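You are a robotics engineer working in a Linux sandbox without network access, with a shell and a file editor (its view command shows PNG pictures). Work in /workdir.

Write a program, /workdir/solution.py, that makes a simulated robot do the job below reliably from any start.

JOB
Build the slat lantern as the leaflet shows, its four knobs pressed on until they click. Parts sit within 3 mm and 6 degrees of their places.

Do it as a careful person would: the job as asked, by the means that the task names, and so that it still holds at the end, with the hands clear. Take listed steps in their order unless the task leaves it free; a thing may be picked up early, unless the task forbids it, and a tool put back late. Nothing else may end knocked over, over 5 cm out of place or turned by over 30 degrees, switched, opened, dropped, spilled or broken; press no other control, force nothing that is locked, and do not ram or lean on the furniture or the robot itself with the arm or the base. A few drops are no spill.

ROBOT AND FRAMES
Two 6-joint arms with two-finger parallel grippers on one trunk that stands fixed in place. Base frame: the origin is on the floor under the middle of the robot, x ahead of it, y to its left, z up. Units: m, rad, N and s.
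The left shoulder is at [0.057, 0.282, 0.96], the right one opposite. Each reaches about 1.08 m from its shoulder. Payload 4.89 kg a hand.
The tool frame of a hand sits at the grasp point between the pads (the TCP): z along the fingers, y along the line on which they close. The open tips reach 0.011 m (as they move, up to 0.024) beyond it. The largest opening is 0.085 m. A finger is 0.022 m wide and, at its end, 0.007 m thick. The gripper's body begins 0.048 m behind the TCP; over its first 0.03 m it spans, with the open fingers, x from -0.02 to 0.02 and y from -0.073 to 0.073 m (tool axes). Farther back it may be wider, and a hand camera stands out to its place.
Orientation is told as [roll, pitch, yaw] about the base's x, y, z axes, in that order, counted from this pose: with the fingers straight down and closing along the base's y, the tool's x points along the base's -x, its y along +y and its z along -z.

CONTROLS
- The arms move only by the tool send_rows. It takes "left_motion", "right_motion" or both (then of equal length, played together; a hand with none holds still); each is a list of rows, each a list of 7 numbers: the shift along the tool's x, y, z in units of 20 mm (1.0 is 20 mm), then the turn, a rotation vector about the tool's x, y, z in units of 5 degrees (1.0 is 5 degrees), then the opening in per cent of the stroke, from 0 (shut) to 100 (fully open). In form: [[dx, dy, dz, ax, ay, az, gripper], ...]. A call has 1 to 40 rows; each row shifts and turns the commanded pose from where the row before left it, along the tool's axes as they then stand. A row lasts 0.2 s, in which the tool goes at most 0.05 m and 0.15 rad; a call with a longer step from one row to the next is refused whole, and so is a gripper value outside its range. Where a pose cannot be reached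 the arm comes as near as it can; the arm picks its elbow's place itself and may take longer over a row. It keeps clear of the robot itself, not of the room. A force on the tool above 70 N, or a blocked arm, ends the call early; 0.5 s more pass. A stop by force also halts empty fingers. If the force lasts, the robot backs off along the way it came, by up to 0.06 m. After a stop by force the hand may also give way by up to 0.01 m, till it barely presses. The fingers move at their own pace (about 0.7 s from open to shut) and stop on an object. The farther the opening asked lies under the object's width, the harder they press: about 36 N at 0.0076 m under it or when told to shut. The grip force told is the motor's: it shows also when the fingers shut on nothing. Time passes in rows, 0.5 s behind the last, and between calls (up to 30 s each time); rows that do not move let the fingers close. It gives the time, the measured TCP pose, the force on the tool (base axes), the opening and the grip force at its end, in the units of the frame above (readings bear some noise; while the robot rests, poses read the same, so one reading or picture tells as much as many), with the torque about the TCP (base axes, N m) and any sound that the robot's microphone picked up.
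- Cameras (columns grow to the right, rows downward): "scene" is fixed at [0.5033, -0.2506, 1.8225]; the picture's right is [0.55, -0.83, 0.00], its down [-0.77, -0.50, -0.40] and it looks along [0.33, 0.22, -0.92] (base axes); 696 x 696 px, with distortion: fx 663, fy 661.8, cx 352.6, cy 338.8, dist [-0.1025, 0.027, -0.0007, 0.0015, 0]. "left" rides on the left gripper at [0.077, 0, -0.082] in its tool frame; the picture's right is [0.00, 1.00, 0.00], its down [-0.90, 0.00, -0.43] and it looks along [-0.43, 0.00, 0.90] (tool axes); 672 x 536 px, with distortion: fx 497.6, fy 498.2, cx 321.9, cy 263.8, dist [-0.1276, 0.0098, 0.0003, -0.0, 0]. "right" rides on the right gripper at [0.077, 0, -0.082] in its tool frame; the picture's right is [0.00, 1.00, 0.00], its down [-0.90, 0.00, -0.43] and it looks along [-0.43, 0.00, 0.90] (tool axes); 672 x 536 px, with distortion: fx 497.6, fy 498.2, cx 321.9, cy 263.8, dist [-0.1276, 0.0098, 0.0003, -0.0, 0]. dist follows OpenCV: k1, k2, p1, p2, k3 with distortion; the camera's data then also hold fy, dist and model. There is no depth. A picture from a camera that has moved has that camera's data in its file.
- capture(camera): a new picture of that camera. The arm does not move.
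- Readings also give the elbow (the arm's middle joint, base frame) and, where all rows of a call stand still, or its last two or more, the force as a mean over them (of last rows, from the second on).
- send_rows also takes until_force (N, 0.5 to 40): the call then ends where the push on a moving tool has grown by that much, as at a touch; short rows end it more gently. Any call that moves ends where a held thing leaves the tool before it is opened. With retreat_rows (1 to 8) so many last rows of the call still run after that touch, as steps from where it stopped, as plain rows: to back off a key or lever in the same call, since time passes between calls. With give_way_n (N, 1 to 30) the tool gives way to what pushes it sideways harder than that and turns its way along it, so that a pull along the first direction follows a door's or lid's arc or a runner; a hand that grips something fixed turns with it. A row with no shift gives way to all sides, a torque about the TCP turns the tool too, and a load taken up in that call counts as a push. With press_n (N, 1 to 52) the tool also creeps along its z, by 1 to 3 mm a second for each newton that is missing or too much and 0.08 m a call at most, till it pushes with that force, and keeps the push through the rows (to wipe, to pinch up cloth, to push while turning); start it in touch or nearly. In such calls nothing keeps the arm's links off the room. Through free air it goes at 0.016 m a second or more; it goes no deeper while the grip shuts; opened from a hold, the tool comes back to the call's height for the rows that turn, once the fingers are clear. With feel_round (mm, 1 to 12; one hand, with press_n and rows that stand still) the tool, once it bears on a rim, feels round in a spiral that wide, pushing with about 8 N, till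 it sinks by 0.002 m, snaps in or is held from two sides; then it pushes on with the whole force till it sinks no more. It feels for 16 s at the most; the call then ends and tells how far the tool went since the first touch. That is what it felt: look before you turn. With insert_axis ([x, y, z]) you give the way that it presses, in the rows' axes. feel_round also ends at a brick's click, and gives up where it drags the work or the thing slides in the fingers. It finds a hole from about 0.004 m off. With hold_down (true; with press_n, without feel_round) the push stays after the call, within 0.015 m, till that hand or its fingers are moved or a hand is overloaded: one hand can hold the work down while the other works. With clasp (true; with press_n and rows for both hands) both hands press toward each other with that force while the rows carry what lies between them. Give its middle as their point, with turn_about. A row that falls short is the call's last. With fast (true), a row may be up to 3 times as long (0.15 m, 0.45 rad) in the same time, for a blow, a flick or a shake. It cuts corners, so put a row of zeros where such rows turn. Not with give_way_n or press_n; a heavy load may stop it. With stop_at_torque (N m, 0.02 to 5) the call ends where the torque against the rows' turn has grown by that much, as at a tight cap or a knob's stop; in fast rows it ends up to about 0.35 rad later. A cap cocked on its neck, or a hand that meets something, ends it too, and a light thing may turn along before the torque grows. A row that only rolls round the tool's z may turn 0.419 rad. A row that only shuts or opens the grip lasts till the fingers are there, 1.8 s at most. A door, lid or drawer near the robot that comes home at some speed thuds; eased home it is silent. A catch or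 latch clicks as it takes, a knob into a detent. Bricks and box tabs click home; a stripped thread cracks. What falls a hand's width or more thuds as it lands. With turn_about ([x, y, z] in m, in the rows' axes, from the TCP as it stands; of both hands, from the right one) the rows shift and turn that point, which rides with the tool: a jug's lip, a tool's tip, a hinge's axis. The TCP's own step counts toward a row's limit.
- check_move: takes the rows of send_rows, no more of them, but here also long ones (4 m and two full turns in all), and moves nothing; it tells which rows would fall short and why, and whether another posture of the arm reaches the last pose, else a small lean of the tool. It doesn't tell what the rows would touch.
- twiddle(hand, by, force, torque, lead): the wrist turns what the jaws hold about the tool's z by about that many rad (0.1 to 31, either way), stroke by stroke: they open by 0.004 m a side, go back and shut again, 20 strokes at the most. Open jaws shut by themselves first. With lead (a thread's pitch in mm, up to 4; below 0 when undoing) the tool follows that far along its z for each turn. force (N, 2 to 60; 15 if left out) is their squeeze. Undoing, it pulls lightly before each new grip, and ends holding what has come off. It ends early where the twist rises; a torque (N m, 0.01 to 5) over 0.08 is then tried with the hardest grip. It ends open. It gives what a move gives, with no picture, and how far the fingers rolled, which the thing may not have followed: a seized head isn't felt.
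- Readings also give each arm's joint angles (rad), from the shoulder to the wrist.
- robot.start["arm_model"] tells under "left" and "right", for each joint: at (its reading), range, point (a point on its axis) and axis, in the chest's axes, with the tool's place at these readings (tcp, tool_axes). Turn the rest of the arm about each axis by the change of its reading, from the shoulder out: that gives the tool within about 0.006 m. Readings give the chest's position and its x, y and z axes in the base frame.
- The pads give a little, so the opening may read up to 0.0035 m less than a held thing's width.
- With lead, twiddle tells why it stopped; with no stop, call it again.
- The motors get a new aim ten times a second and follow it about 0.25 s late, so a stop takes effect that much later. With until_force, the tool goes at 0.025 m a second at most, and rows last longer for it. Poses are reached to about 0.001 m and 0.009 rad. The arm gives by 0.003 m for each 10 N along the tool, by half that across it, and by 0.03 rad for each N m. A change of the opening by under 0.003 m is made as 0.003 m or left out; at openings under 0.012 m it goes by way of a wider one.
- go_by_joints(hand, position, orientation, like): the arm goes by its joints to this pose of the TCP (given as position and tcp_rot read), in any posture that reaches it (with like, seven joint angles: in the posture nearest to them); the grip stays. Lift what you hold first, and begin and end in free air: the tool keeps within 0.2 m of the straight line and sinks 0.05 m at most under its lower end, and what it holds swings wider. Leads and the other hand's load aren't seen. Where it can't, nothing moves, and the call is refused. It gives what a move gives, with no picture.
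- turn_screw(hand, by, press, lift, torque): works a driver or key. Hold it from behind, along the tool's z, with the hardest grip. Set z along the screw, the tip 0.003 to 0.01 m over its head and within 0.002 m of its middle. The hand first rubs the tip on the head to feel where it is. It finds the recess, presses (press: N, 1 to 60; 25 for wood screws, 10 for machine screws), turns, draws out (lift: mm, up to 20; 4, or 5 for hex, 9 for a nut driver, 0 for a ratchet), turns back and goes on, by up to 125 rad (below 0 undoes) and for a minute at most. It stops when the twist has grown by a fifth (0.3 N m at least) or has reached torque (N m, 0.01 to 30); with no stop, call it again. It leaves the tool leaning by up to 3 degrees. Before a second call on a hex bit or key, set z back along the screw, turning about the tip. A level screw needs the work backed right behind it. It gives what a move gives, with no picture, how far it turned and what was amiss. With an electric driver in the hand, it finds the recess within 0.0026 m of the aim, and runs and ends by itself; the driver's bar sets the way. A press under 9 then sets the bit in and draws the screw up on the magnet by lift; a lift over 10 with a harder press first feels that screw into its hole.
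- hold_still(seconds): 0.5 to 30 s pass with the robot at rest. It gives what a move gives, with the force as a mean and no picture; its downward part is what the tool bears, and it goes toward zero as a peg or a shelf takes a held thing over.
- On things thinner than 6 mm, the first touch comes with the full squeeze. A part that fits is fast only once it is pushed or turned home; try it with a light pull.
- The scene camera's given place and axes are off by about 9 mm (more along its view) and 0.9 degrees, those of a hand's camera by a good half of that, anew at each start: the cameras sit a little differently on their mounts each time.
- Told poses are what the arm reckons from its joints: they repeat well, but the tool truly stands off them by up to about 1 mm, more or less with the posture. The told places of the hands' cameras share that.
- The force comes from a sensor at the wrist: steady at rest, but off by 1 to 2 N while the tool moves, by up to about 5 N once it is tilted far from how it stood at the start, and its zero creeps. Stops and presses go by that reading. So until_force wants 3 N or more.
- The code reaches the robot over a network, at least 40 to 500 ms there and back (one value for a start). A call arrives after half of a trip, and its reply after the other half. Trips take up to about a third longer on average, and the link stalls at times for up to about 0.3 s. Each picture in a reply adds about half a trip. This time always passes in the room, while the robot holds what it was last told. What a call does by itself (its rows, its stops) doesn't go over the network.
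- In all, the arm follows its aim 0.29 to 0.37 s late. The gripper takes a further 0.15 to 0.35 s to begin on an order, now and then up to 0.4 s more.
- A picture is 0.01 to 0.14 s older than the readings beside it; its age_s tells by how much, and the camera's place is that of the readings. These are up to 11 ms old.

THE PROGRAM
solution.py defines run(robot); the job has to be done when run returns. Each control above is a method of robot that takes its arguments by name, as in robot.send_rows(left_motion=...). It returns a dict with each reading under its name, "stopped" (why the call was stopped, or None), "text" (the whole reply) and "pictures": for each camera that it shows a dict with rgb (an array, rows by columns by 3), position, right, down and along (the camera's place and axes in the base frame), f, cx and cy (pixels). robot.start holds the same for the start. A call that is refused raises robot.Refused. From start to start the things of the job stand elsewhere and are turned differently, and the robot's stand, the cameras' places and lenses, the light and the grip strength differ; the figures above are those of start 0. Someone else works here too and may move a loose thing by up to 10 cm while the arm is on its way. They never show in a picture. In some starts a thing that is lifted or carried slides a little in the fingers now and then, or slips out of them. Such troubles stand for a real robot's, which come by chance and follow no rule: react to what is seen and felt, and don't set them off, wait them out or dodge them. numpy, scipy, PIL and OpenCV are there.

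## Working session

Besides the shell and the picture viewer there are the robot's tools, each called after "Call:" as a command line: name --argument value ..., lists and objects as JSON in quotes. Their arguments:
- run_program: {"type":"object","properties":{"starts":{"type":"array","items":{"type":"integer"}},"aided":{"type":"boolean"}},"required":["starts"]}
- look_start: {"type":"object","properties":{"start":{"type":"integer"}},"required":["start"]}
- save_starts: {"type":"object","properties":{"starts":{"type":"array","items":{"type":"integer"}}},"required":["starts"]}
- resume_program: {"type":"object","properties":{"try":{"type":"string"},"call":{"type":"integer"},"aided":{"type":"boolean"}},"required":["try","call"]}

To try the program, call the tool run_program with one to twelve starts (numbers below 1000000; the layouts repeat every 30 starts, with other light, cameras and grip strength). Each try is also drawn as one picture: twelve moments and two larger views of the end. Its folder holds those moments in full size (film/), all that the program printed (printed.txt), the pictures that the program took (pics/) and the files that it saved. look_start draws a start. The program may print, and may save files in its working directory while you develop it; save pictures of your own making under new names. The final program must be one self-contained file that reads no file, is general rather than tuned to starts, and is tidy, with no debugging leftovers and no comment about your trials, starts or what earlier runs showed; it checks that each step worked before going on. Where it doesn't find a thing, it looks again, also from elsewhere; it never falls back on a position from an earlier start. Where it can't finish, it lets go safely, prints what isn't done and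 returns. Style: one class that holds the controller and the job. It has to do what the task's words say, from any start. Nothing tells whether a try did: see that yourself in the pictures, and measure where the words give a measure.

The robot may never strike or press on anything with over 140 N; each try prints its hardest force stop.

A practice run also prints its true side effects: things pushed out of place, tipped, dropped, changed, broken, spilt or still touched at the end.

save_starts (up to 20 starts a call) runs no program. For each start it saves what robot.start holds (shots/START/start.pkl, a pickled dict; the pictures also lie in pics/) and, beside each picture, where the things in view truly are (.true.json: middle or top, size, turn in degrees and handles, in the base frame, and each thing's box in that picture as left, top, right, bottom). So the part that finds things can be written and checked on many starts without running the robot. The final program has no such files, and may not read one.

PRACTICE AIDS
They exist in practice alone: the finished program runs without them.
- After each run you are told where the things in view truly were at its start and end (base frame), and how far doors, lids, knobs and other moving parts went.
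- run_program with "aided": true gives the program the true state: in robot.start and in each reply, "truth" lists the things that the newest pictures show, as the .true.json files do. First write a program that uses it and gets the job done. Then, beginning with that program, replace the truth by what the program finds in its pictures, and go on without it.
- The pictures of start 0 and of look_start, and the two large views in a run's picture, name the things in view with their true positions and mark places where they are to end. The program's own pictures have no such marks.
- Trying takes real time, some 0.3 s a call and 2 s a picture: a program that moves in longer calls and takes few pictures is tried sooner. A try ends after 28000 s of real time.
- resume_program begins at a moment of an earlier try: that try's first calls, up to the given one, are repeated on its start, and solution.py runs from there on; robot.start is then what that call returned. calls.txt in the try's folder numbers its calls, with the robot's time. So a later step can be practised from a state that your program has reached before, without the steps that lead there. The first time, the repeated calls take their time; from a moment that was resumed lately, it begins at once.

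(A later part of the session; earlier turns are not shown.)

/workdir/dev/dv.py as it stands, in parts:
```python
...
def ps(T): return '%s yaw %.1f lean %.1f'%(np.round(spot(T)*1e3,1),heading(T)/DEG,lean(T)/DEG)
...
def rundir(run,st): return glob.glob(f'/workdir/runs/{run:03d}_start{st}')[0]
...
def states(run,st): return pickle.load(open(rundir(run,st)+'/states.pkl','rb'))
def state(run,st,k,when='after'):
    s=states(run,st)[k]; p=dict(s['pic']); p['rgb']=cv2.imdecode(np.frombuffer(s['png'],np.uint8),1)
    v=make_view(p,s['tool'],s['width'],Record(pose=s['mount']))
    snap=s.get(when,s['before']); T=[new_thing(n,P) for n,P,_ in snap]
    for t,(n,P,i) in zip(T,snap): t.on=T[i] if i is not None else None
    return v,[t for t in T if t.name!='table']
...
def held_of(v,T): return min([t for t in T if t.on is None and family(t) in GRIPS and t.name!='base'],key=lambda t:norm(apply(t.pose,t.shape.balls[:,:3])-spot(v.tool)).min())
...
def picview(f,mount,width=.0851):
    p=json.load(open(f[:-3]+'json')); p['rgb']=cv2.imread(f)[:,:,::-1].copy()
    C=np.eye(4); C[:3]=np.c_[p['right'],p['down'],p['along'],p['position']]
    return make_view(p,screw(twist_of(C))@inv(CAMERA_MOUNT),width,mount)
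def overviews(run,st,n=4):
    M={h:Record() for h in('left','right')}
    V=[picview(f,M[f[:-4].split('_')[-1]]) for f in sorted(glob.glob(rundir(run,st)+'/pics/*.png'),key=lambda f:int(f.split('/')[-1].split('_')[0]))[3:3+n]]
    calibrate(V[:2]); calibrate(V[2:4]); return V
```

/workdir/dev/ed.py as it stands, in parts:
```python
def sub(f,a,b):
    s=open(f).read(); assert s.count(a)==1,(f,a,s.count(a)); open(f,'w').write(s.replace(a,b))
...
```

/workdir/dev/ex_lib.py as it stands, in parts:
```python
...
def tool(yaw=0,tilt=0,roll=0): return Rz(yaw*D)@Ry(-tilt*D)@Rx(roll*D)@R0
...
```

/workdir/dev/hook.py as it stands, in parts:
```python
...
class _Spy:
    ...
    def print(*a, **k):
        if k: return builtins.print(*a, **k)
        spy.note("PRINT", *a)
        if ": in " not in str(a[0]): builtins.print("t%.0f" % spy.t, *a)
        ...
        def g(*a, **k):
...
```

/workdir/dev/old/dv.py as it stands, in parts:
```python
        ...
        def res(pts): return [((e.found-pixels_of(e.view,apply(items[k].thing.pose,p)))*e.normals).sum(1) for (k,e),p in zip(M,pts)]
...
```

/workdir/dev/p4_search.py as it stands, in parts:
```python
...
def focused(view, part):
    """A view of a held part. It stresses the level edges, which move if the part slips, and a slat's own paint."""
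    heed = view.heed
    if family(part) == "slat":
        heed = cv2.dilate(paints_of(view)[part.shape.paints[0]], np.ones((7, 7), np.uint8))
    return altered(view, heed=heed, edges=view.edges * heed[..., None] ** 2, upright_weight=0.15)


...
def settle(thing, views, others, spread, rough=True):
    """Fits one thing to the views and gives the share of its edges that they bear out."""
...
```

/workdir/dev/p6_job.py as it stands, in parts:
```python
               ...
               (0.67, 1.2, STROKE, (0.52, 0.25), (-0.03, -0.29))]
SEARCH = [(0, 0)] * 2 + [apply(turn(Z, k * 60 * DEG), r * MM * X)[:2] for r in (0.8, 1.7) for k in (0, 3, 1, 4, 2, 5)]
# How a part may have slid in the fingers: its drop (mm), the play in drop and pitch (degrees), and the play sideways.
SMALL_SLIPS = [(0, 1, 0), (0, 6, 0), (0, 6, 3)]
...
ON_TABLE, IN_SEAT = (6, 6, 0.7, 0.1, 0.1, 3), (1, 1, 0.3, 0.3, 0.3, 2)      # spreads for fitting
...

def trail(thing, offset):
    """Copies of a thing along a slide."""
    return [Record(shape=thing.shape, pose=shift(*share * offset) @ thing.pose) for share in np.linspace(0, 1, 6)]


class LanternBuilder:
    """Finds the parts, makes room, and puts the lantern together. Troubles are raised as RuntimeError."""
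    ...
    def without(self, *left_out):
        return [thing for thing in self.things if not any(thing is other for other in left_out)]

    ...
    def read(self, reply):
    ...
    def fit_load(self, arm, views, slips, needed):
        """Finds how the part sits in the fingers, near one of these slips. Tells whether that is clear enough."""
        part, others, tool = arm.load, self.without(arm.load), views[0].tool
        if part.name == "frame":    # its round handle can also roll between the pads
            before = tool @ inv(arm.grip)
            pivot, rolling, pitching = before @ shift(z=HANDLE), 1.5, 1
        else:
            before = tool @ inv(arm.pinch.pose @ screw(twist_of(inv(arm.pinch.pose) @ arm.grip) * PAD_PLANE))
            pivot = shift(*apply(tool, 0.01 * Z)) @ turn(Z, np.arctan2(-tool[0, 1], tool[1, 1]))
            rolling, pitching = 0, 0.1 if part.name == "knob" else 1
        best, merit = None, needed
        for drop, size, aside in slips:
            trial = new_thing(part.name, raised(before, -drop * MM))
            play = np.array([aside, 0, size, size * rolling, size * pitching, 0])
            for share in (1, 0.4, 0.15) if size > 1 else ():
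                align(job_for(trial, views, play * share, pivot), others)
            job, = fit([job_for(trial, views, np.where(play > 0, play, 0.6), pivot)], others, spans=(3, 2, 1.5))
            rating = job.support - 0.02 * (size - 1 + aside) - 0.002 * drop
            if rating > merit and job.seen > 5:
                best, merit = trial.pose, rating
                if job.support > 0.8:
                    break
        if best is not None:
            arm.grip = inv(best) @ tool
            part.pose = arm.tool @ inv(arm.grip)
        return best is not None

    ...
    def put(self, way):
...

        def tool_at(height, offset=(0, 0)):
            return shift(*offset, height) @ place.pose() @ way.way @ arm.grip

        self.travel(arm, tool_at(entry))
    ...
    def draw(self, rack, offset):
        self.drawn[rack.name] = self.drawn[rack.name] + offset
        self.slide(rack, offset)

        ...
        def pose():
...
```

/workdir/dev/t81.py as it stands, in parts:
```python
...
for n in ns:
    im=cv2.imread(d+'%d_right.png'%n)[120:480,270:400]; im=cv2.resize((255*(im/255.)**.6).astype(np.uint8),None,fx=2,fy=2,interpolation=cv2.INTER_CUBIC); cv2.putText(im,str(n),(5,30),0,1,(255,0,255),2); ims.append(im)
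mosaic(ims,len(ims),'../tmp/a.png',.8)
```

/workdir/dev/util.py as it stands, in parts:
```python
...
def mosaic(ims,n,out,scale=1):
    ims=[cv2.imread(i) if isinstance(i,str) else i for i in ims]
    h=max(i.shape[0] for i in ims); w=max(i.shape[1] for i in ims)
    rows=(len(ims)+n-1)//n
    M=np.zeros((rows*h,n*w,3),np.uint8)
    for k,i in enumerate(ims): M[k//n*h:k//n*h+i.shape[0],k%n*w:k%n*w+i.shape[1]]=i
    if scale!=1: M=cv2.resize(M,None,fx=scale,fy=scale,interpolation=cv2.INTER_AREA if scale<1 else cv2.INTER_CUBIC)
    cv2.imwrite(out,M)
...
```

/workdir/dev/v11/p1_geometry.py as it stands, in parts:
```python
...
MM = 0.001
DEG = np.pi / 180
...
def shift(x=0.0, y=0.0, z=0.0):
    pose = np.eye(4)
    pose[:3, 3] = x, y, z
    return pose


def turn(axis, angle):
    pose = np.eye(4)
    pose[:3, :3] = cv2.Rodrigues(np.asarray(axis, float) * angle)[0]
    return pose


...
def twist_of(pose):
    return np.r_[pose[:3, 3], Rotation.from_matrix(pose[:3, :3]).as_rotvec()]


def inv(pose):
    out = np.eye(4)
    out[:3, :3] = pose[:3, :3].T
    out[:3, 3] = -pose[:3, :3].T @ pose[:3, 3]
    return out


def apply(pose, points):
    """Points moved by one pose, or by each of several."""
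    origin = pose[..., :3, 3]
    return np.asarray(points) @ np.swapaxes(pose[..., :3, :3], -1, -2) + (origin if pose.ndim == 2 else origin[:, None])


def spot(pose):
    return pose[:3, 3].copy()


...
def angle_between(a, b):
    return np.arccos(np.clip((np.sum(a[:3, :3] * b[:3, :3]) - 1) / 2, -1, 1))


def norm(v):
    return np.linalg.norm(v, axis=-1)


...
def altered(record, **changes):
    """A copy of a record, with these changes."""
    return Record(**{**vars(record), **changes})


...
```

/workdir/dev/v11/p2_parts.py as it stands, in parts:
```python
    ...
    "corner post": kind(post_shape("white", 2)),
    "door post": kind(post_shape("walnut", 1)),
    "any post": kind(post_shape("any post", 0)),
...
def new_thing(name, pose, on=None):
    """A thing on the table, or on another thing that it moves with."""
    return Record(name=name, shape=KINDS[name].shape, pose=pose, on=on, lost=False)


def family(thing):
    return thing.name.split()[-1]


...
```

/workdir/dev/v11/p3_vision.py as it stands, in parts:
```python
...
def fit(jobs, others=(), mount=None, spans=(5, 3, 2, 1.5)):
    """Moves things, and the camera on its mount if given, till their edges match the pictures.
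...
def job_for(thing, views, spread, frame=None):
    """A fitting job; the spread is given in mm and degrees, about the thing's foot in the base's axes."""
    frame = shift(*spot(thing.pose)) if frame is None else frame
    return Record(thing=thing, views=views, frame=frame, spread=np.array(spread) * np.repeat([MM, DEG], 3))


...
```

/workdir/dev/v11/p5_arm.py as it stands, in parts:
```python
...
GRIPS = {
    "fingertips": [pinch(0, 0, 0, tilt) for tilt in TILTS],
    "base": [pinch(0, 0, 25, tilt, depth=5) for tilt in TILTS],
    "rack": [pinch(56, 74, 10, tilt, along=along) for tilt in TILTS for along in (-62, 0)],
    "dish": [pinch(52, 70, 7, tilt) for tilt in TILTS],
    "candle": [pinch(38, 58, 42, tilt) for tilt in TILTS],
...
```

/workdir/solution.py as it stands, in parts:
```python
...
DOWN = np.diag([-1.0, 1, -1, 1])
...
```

```bash
cd /workdir/dev; sed -n 25,50p p2_parts.py; sed -n 145,165p p5_arm.py; cat > t82.py <<'EOF'
from dv import *
V=overviews(36,147); M=V[2].mount
d=rundir(36,147)+'/pics/'
pv=lambda n,w=.024: picview(d+'%d_right.png'%n,M,w)
B=LanternBuilder.__new__(LanternBuilder); 
for first,seq in((242,(246,248,262,269,279)),(441,(445,448))):
    v=pv(first,.04)
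    grip=min(GRIPS['post'],key=lambda g:angle_between(v.tool@inv(g.pose),turn(Z,-88*DEG)))
    post=new_thing('door post',shift(*spot(v.tool@inv(grip.pose))[:2],.766)@turn(Z,-88*DEG))
    print(settle(post,[v],[],IN_SEAT,False),ps(post.pose))
    arm=Record(load=post,pinch=grip,grip=inv(post.pose)@v.tool,tool=v.tool); B.things=[post]
    rel=lambda: (twist_of(grip.pose@inv(arm.grip))/np.repeat([MM,DEG],3))
    print(rel())
    for n in seq:
        v=pv(n); arm.tool=v.tool
        ok=B.fit_load(arm,[focused(v,post)],SMALL_SLIPS,.6); job,=fit([job_for(altered(post),[focused(v,post)],[0]*6)],spans=(1.5,))
        print(n,ok,rel(),'%.2f'%job.support)
EOF
python t82.py
```

```text
                 [prism(rectangle(74.9, 74.9), (0, 28), step=6), circle(26.85, 28, weight=0.5),
                  *[loop(rectangle(6.5, 6.5, *centre), 28, step=1.5, weight=2) for centre in SOCKETS]])


def post_shape(paint, grooves):
    """A post with a groove in its +x face and, if it has two, one in its +y face."""
    p, g, b, top = 11.85, 3.8, 5.9, 120
    corners = [(-p, -p), (p, -p), *([(p, -g), (b, -g), (b, g), (p, g)] if grooves else []), (p, p)]
    plan = [((-p, b), (-p, b)), ((b, p), (-p, -g)), ((b, p), (g, p))]
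    if grooves == 2:
        corners += [(g, p), (g, b), (-g, b), (-g, p)]
        plan += [((-p, -g), (b, p)), ((g, b), (b, p))]
    else:
        plan += [((-p, b), (b, p))]
    corners = np.array(corners + [(-p, p)])
    solids = [box(x, y, (0, top), paint) for x, y in plan]
    solids += [box((-6, 6), (-6, 6), (-17, 0), "beech"), rod(3.5, (top, 146), "beech")]
    edges = [loop(corners, top, step=1.2, trim=0.6), loop(corners, 0, step=1.2, trim=0.6, weight=0.7),
             *[line((*c, 0), (*c, top), weight=1 if np.abs(c).min() == p else 0.4) for c in corners],
             prism(rectangle(6, 6), (0, -17), foot=0.1, step=2, weight=0.5), circle(3.5, top, count=16, weight=0.5)]
    return shape(solids, edges, [lathe([(3.5, top), (3.5, 142.4), (1.3, 146)], 1.3)])


def slat_shape(paint):
    l, t, h = 48.2, 2.85, 39
    edges = [line((-l, y, z), (l, y, z), 3) for y in (-t, t) for z in (0, h)]
    """
    pads = shift(along * MM, 0, (height + depth * (np.cos(tilt * DEG) + np.sin(abs(tilt) * DEG))) * MM)
    pose = inv(rest) @ turn(Z, yaw * DEG) @ pads @ pointing(0, tilt * DEG) @ shift(z=depth * MM - tip_reach(width * MM))
    return Record(pose=pose, width=width * MM, opening=opening * MM, cost=abs(tilt) / 40 + 2 * snug,
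                  graze=3.5 * MM * snug)


TILTS = 0, 10, 20, 30, 40
GRIPS = {
    "fingertips": [pinch(0, 0, 0, tilt) for tilt in TILTS],
    "base": [pinch(0, 0, 25, tilt, depth=5) for tilt in TILTS],
    "rack": [pinch(56, 74, 10, tilt, along=along) for tilt in TILTS for along in (-62, 0)],
    "dish": [pinch(52, 70, 7, tilt) for tilt in TILTS],
    "candle": [pinch(38, 58, 42, tilt) for tilt in TILTS],
    "knob": [pinch(22, 38, 4, tilt) for tilt in TILTS],
    "frame": [pinch(16, 40, 35, tilt) for tilt in TILTS],
    "post": [pinch(24, 40, 85, tilt, yaw) for tilt in TILTS for yaw in (0, 90, 180, 270)],
    "slat": [pinch(6, 14, 22, tilt, along=-8) for tilt in TILTS[:3]],
}
SLANTS = 30, 40, 50, 60, 75, 90, -40, -50, -60, -75, -90     # grips that suit a part both lying and standing
FALLEN_GRIPS = {
0.7652813005447388 [ 909.2 -161.1  765.6] yaw -88.3 lean 0.3
[-0.12  0.25  0.19  0.14  0.19 -0.19]
246 True [ 0.39  0.75 -2.01 -0.3  -0.3  -0.  ] 0.84
248 True [ 0.27  0.69 -1.92 -0.31 -0.25  0.03] 0.82
262 True [ 0.08  0.72 -1.94 -0.33 -0.14 -0.  ] 0.78
269 True [-0.06  0.58 -1.93 -0.4  -0.05 -0.05] 0.86
279 True [-0.2   0.6  -1.95 -0.43  0.03 -0.07] 0.78
0.6991303162607133 [ 910.9 -160.6  765.7] yaw -88.0 lean 0.3
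[ 0.72  0.43  0.4   0.24  0.05 -0.03]
445 True [-0.34  0.18  0.04  0.15  0.19 -0.04] 0.73
448 True [-0.34  0.36 -0.25  0.26  0.19  0.03] 0.74
```

```bash
cd /workdir/dev; sed -i 's/grip=inv(post.pose)@v.tool,tool/grip=grip.pose,tool/' t82.py; cat >> t82.py <<'EOF'
        ims=globals().setdefault('ims',[]); ims.append(draw(focused(v,post),[post],4,.6)[560:1900,1080:1600].copy())
mosaic(ims,len(ims),'../tmp/a.png',.55)
EOF
python t82.py
```

```text
0.7652813005447388 [ 909.2 -161.1  765.6] yaw -88.3 lean 0.3
[ 0. -0.  0.  0.  0.  0.]
246 True [ 0.69 -1.29 -1.25 -0.73 -0.39 -0.03] 0.78
248 True [ 0.59 -1.36 -1.19 -0.79 -0.39 -0.01] 0.75
262 True [ 0.41 -1.33 -1.21 -0.8  -0.28 -0.04] 0.73
269 True [ 0.25 -1.53 -1.21 -0.94 -0.18 -0.07] 0.73
279 True [ 0.13 -1.51 -1.22 -0.94 -0.1  -0.11] 0.73
0.6991303162607133 [ 910.9 -160.6  765.7] yaw -88.0 lean 0.3
[ 0. -0.  0.  0.  0.  0.]
445 True [-0.34  0.21 -0.07  0.11  0.19 -0.05] 0.75
448 True [-0.31  0.44 -0.46  0.18  0.17  0.06] 0.73
```

View /workdir/tmp/a.png

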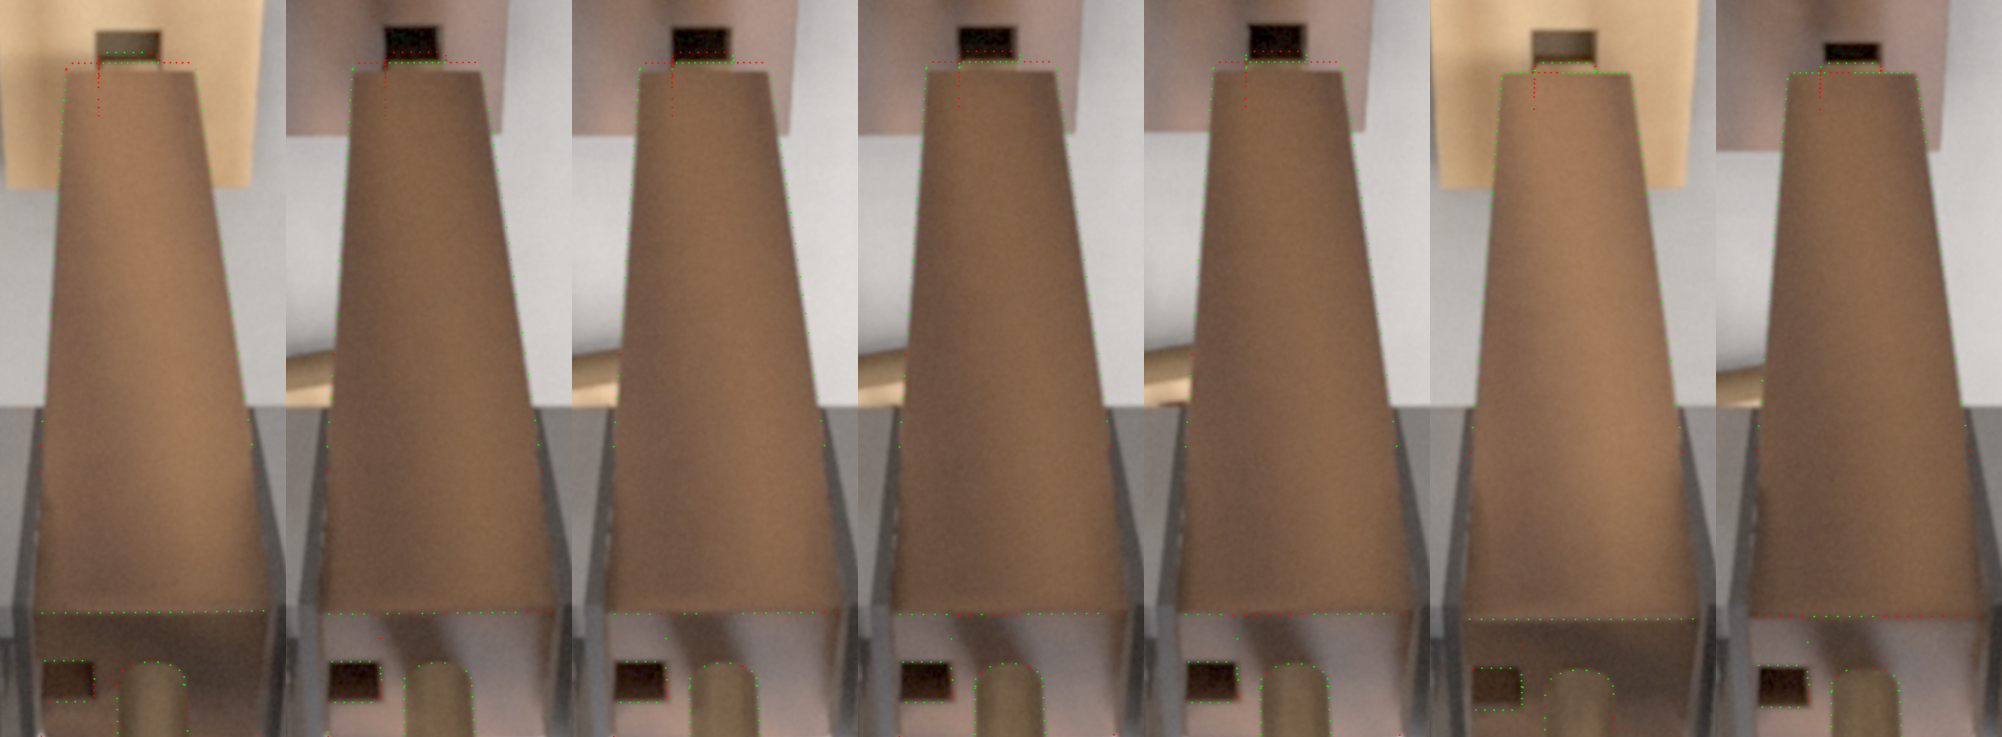

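```bash
cd /workdir/dev; ls ../runs/*/states.pkl | awk -F/ '{print $3}' | tr '\n' ' '; nproc; cat > t83.py <<'EOF'
from dv import *
import multiprocessing as mp
OLD=SMALL_SLIPS; NEW=[OLD[0],(0,2,0),*OLD[1:]]
def one(a):
    run,st=a; out=[]
    for k,s in enumerate(states(run,st)):
        last=s['stack'].split('/')
        if last[-2:] not in (['take','look'],['put','look']) or s['width']>.06: continue
        v,T=state(run,st,k,'before')
        try: part=held_of(v,T)
        except Exception: continue
        g=inv(part.pose)@v.tool
        pinch_=min(GRIPS[family(part)],key=lambda q:angle_between(q.pose,g)+30*norm(spot(q.pose)-spot(g)))
        if angle_between(pinch_.pose,g)>8*DEG: continue
        B=LanternBuilder.__new__(LanternBuilder); B.things=T; res=[]; fv=focused(v,part)
        for sl in (OLD,NEW):
            arm=Record(load=part,pinch=pinch_,grip=g,tool=v.tool); part.pose=v.tool@inv(g)
            B.fit_load(arm,[fv],sl,.47); job,=fit([job_for(altered(part),[fv],[0]*6)],B.without(part),spans=(1.5,))
            res.append((part.pose,job.support,twist_of(pinch_.pose@inv(arm.grip))/np.repeat([MM,DEG],3)))
        out.append((run,st,k,part.name,last[-2],norm(spot(res[0][0])-spot(res[1][0]))/MM,res[0][1:],res[1][1:]))
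    return out
jobs=sorted((int(d[:3]),int(d.split('start')[1])) for d in (f.split('/')[-2] for f in glob.glob('../runs/*/states.pkl')) if re.fullmatch(r'\d+_start\d+',d))[-28:]
cv2.setNumThreads(1)
with mp.Pool(4) as p: R=sum(p.map(one,jobs,1),[])
pickle.dump(R,open('../tmp/t83.pkl','wb'))
import collections; print(jobs[0],collections.Counter(r[3].split()[-1] for r in R))
for r in R:
    if r[5]>.7: print(*r[:5],'%.1f'%r[5],'%.2f'%r[6][0],r[6][1][:5].round(1),'->','%.2f'%r[7][0],r[7][1][:5].round(1))
EOF
OMP_NUM_THREADS=1 OPENBLAS_NUM_THREADS=1 timeout 570 python t83.py | head -70
```

```text
010_start0 010_start1 010_start3 012_start12 012_start13 012_start14 012_start7 019_start84 019_start91 020_start84 021_start86 022_start89 023_start93 024_start95 025_start86 026_start100 026_start109 029_start127 030_start127 031_start127 032_start127 033_start127 034_start127 037_start145 037_start147 037_start151 2
(10, 0) Counter({'post': 124, 'slat': 120, 'knob': 106, 'dish': 45, 'candle': 32, 'frame': 12})
12 12 47 door post put 6.1 0.91 [ 0.9  0.2 -3.3  0.  -1.2] -> 0.82 [-5.2 -0.4 -2.6 -0.2  1.6]
12 12 53 door post put 5.4 0.90 [ 0.9  0.2 -3.4  0.  -1.1] -> 0.83 [-4.5 -0.2 -2.8 -0.1  1.4]
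12 13 51 door post put 1.7 0.86 [ 0.8 -0.3 -0.7 -0.2  0.5] -> 0.79 [-0.8 -0.1 -0.1 -0.1  0.8]
12 13 65 red slat put 0.9 0.56 [ 0.2  0.1  0.  -0.  -0.1] -> 0.61 [ 0.5  0.1 -0.8 -0.  -0.6]
37 145 125 teal slat put 2.4 0.74 [-0.8  0.   1.9  0.  -0.4] -> 0.66 [-0.2  0.1 -0.4 -0.   0. ]
37 147 86 red slat put 1.1 0.77 [ 0.4 -0.1  0.3 -0.  -0.3] -> 0.83 [-0.2 -0.1  1.2 -0.   0.6]
37 147 114 teal slat put 0.9 0.83 [ 0.8 -0.1 -0.8 -0.2 -1.1] -> 0.85 [ 0.3 -0.  -1.6 -0.2 -0.3]
37 147 156 knob take 1.2 0.90 [ 0.8  0.1 -1.3  0.  -0.6] -> 0.80 [-0.   0.1 -0.4  0.  -0. ]
37 151 35 corner post put 1.5 0.91 [ 0.2  0.4 -3.7 -0.5 -0.1] -> 0.80 [-0.  -0.1 -2.3 -0.1  0. ]
```

```bash
cd /workdir/dev; sed -i 's/NEW=\[OLD\[0\],(0,2,0),\*OLD\[1:\]\]/NEW=OLD+[(0,2,0)]/' t83.py; OMP_NUM_THREADS=1 OPENBLAS_NUM_THREADS=1 timeout 500 python t83.py | head -70
for v in "SMALL_SLIPS+[(0,2,0)]" "SMALL_SLIPS+[(2,1,0)]" "SMALL_SLIPS+[(0,2,0)]*(n>246)" "[(0,6,0)]" "SMALL_SLIPS+[(0,3,0)]*(n>246)"; do echo "$v"; python - "$v" <<'EOF'
import sys
s=open('t82.py').read().replace('SMALL_SLIPS',sys.argv[1]); exec(s)
EOF
done
```

```text
(10, 0) Counter({'post': 124, 'slat': 120, 'knob': 106, 'dish': 45, 'candle': 32, 'frame': 12})
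12 13 65 red slat put 0.9 0.56 [ 0.2  0.1  0.  -0.  -0.1] -> 0.61 [ 0.5  0.1 -0.8 -0.  -0.6]
37 145 125 teal slat put 2.4 0.74 [-0.8  0.   1.9  0.  -0.4] -> 0.66 [-0.2  0.1 -0.4 -0.   0. ]
37 147 86 red slat put 1.1 0.77 [ 0.4 -0.1  0.3 -0.  -0.3] -> 0.83 [-0.2 -0.1  1.2 -0.   0.6]
SMALL_SLIPS+[(0,2,0)]
0.7652813005447388 [ 909.2 -161.1  765.6] yaw -88.3 lean 0.3
[ 0. -0.  0.  0.  0.  0.]
246 True [ 0.7  -1.29 -1.25 -0.73 -0.4  -0.03] 0.80
248 True [ 0.59 -1.36 -1.18 -0.78 -0.39 -0.01] 0.75
262 True [ 0.27  0.45 -1.3   0.12 -0.22  0.07] 0.75
269 True [ 0.1   0.35 -1.38 -0.03 -0.11  0.04] 0.78
279 True [-0.06  0.4  -1.44 -0.06 -0.02 -0.  ] 0.76
0.6991303162607133 [ 910.9 -160.6  765.7] yaw -88.0 lean 0.3
[ 0. -0.  0.  0.  0.  0.]
445 True [-0.28 -1.36 -0.46 -0.79  0.16 -0.05] 0.80
448 True [-0.26 -1.37 -0.47 -0.82  0.14 -0.05] 0.68
SMALL_SLIPS+[(2,1,0)]
0.7652813005447388 [ 909.2 -161.1  765.6] yaw -88.3 lean 0.3
[ 0. -0.  0.  0.  0.  0.]
246 True [ 0.69 -1.29 -1.25 -0.73 -0.39 -0.03] 0.78
248 True [ 0.59 -1.36 -1.19 -0.79 -0.39 -0.01] 0.75
262 True [ 0.41 -1.33 -1.21 -0.8  -0.28 -0.04] 0.73
269 True [ 0.25 -1.53 -1.21 -0.94 -0.18 -0.07] 0.73
279 True [ 0.13 -1.51 -1.22 -0.94 -0.1  -0.11] 0.73
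0.6991303162607133 [ 910.9 -160.6  765.7] yaw -88.0 lean 0.3
[ 0. -0.  0.  0.  0.  0.]
445 True [-0.34  0.21 -0.07  0.11  0.19 -0.05] 0.75
448 True [-0.31  0.44 -0.46  0.18  0.17  0.06] 0.73
SMALL_SLIPS+[(0,2,0)]*(n>246)
0.7652813005447388 [ 909.2 -161.1  765.6] yaw -88.3 lean 0.3
[ 0. -0.  0.  0.  0.  0.]
246 True [ 0.69 -1.29 -1.25 -0.73 -0.39 -0.03] 0.78
248 True [ 0.59 -1.36 -1.19 -0.79 -0.39 -0.01] 0.75
262 True [ 0.27  0.46 -1.31  0.12 -0.22  0.07] 0.75
269 True [ 0.1   0.36 -1.39 -0.03 -0.11  0.04] 0.78
279 True [-0.06  0.4  -1.45 -0.06 -0.02 -0.  ] 0.76
0.6991303162607133 [ 910.9 -160.6  765.7] yaw -88.0 lean 0.3
[ 0. -0.  0.  0.  0.  0.]
445 True [-0.28 -1.36 -0.46 -0.79  0.16 -0.05] 0.80
448 True [-0.26 -1.37 -0.47 -0.82  0.14 -0.05] 0.68
[(0,6,0)]
0.7652813005447388 [ 909.2 -161.1  765.6] yaw -88.3 lean 0.3
[ 0. -0.  0.  0.  0.  0.]
246 True [ 0.69 -1.29 -1.25 -0.73 -0.39 -0.03] 0.78
248 True [ 0.46  0.44 -1.34  0.07 -0.33  0.09] 0.75
262 True [ 0.23  0.51 -1.44  0.04 -0.2   0.03] 0.77
269 True [ 0.06  0.4  -1.49 -0.09 -0.1   0.01] 0.80
279 True [-0.09  0.43 -1.51 -0.09 -0.01 -0.02] 0.77
0.6991303162607133 [ 910.9 -160.6  765.7] yaw -88.0 lean 0.3
[ 0. -0.  0.  0.  0.  0.]
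445 True [-0.28 -1.36 -0.46 -0.79  0.16 -0.05] 0.80
448 False [-0.28 -1.36 -0.46 -0.79  0.16 -0.05] 0.00
SMALL_SLIPS+[(0,3,0)]*(n>246)
0.7652813005447388 [ 909.2 -161.1  765.6] yaw -88.3 lean 0.3
[ 0. -0.  0.  0.  0.  0.]
246 True [ 0.69 -1.29 -1.25 -0.73 -0.39 -0.03] 0.78
248 True [ 0.59 -1.36 -1.19 -0.79 -0.39 -0.01] 0.75
262 True [ 0.41 -1.33 -1.21 -0.8  -0.28 -0.04] 0.73
269 True [ 0.18  0.32 -1.3   0.01 -0.15  0.06] 0.78
279 True [-0.04  0.38 -1.39 -0.03 -0.03  0.01] 0.76
0.6991303162607133 [ 910.9 -160.6  765.7] yaw -88.0 lean 0.3
[ 0. -0.  0.  0.  0.  0.]
445 True [-0.28 -1.36 -0.46 -0.79  0.16 -0.05] 0.80
448 True [-0.29  0.47 -0.56  0.15  0.16  0.02] 0.72
```

```bash
cd /workdir/dev; grep -n "def heading" -A8 p1_geometry.py; cat > e33.py <<'EOF'
from ed import *
sub(J,'''SEARCH = [(0, 0)] * 2 + [apply(turn(Z, k * 60 * DEG), r * MM * X)[:2] for r in (0.8, 1.7) for k in (0, 3, 1, 4, 2, 5)]
''','''# Where a part is tried round its seat: along the pads, where its place in the hand is less sure, and across them.
SEARCH = [side * 0.9 * MM * np.r_[steps, 0]
          for steps in ((0, 0), (1, 0), (0, 1), (2, 0), (1, 1), (1, -1), (3, 0), (0, 2)) for side in (1, -1)]
''')
sub(J,'''turn(Z, np.arctan2(-tool[0, 1], tool[1, 1]))''','''level_axes(tool)''')
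sub(J,'''def trail(thing, offset):''','''def level_axes(tool):
    """Level axes with x along the pads and y across them."""
    return turn(Z, np.arctan2(-tool[0, 1], tool[1, 1]))


def trail(thing, offset):''')
sub(J,'''        def tool_at(height, offset=(0, 0)):
            return shift(*offset, height) @ place.pose() @ way.way @ arm.grip
''','''        def tool_at(height, offset=0):
            tool = place.pose() @ way.way @ arm.grip
            return shift(*apply(level_axes(tool), offset + height * Z)) @ tool
''')
EOF
python e33.py; awk 'length>120{print FILENAME": "FNR}' p[1-6]_*.py; ./mk.sh final; python - <<'EOF'
from dv import *
print(np.array(SEARCH)*1e3); t=turn(Z,1.0)@DOWN; print(apply(level_axes(t),SEARCH[2]+0.01*Z)*1e3, apply(level_axes(t),0+0.01*Z), t[:3,:3])
EOF
python -m pyflakes ../solution.py 2>&1 | head; grep -n "tool_at" p6_job.py
```

```text
65:def heading(pose):
66-    return np.arctan2(pose[1, 0], pose[0, 0])
67-
68-
69-def lean(pose):
70-    return np.arccos(np.clip(abs(pose[2, 2]), 0, 1))
71-
72-
73-def angle_between(a, b):
2298 ../solution.py
[[ 0.   0.   0. ]
 [-0.  -0.  -0. ]
 [ 0.9  0.   0. ]
 [-0.9 -0.  -0. ]
 [ 0.   0.9  0. ]
 [-0.  -0.9 -0. ]
 [ 1.8  0.   0. ]
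 [-1.8 -0.  -0. ]
 [ 0.9  0.9  0. ]
 [-0.9 -0.9 -0. ]
 [ 0.9 -0.9  0. ]
 [-0.9  0.9 -0. ]
 [ 2.7  0.   0. ]
 [-2.7 -0.  -0. ]
 [ 0.   1.8  0. ]
 [-0.  -1.8 -0. ]]
[ 0.49  0.76 10.  ] [0.   0.   0.01] [[-0.54 -0.84  0.  ]
 [-0.84  0.54  0.  ]
 [ 0.    0.   -1.  ]]
python3.13: No module named pyflakes
534:        def tool_at(height, offset=0):
538:        self.travel(arm, tool_at(entry))
546:                self.travel(arm, tool_at(entry))
548:            self.steer(arm, tool_at(entry, offset), spot(inv(arm.grip)))
549:            if not self.glide(arm, tool_at(mouth, offset), 0.004, TOUCH):
551:                self.steer(arm, tool_at(mouth, offset), spot(inv(arm.grip)))
554:            self.glide(arm, raised(arm.tool, tool_at(entry)[2, 3] - arm.tool[2, 3]), 0.004)
```

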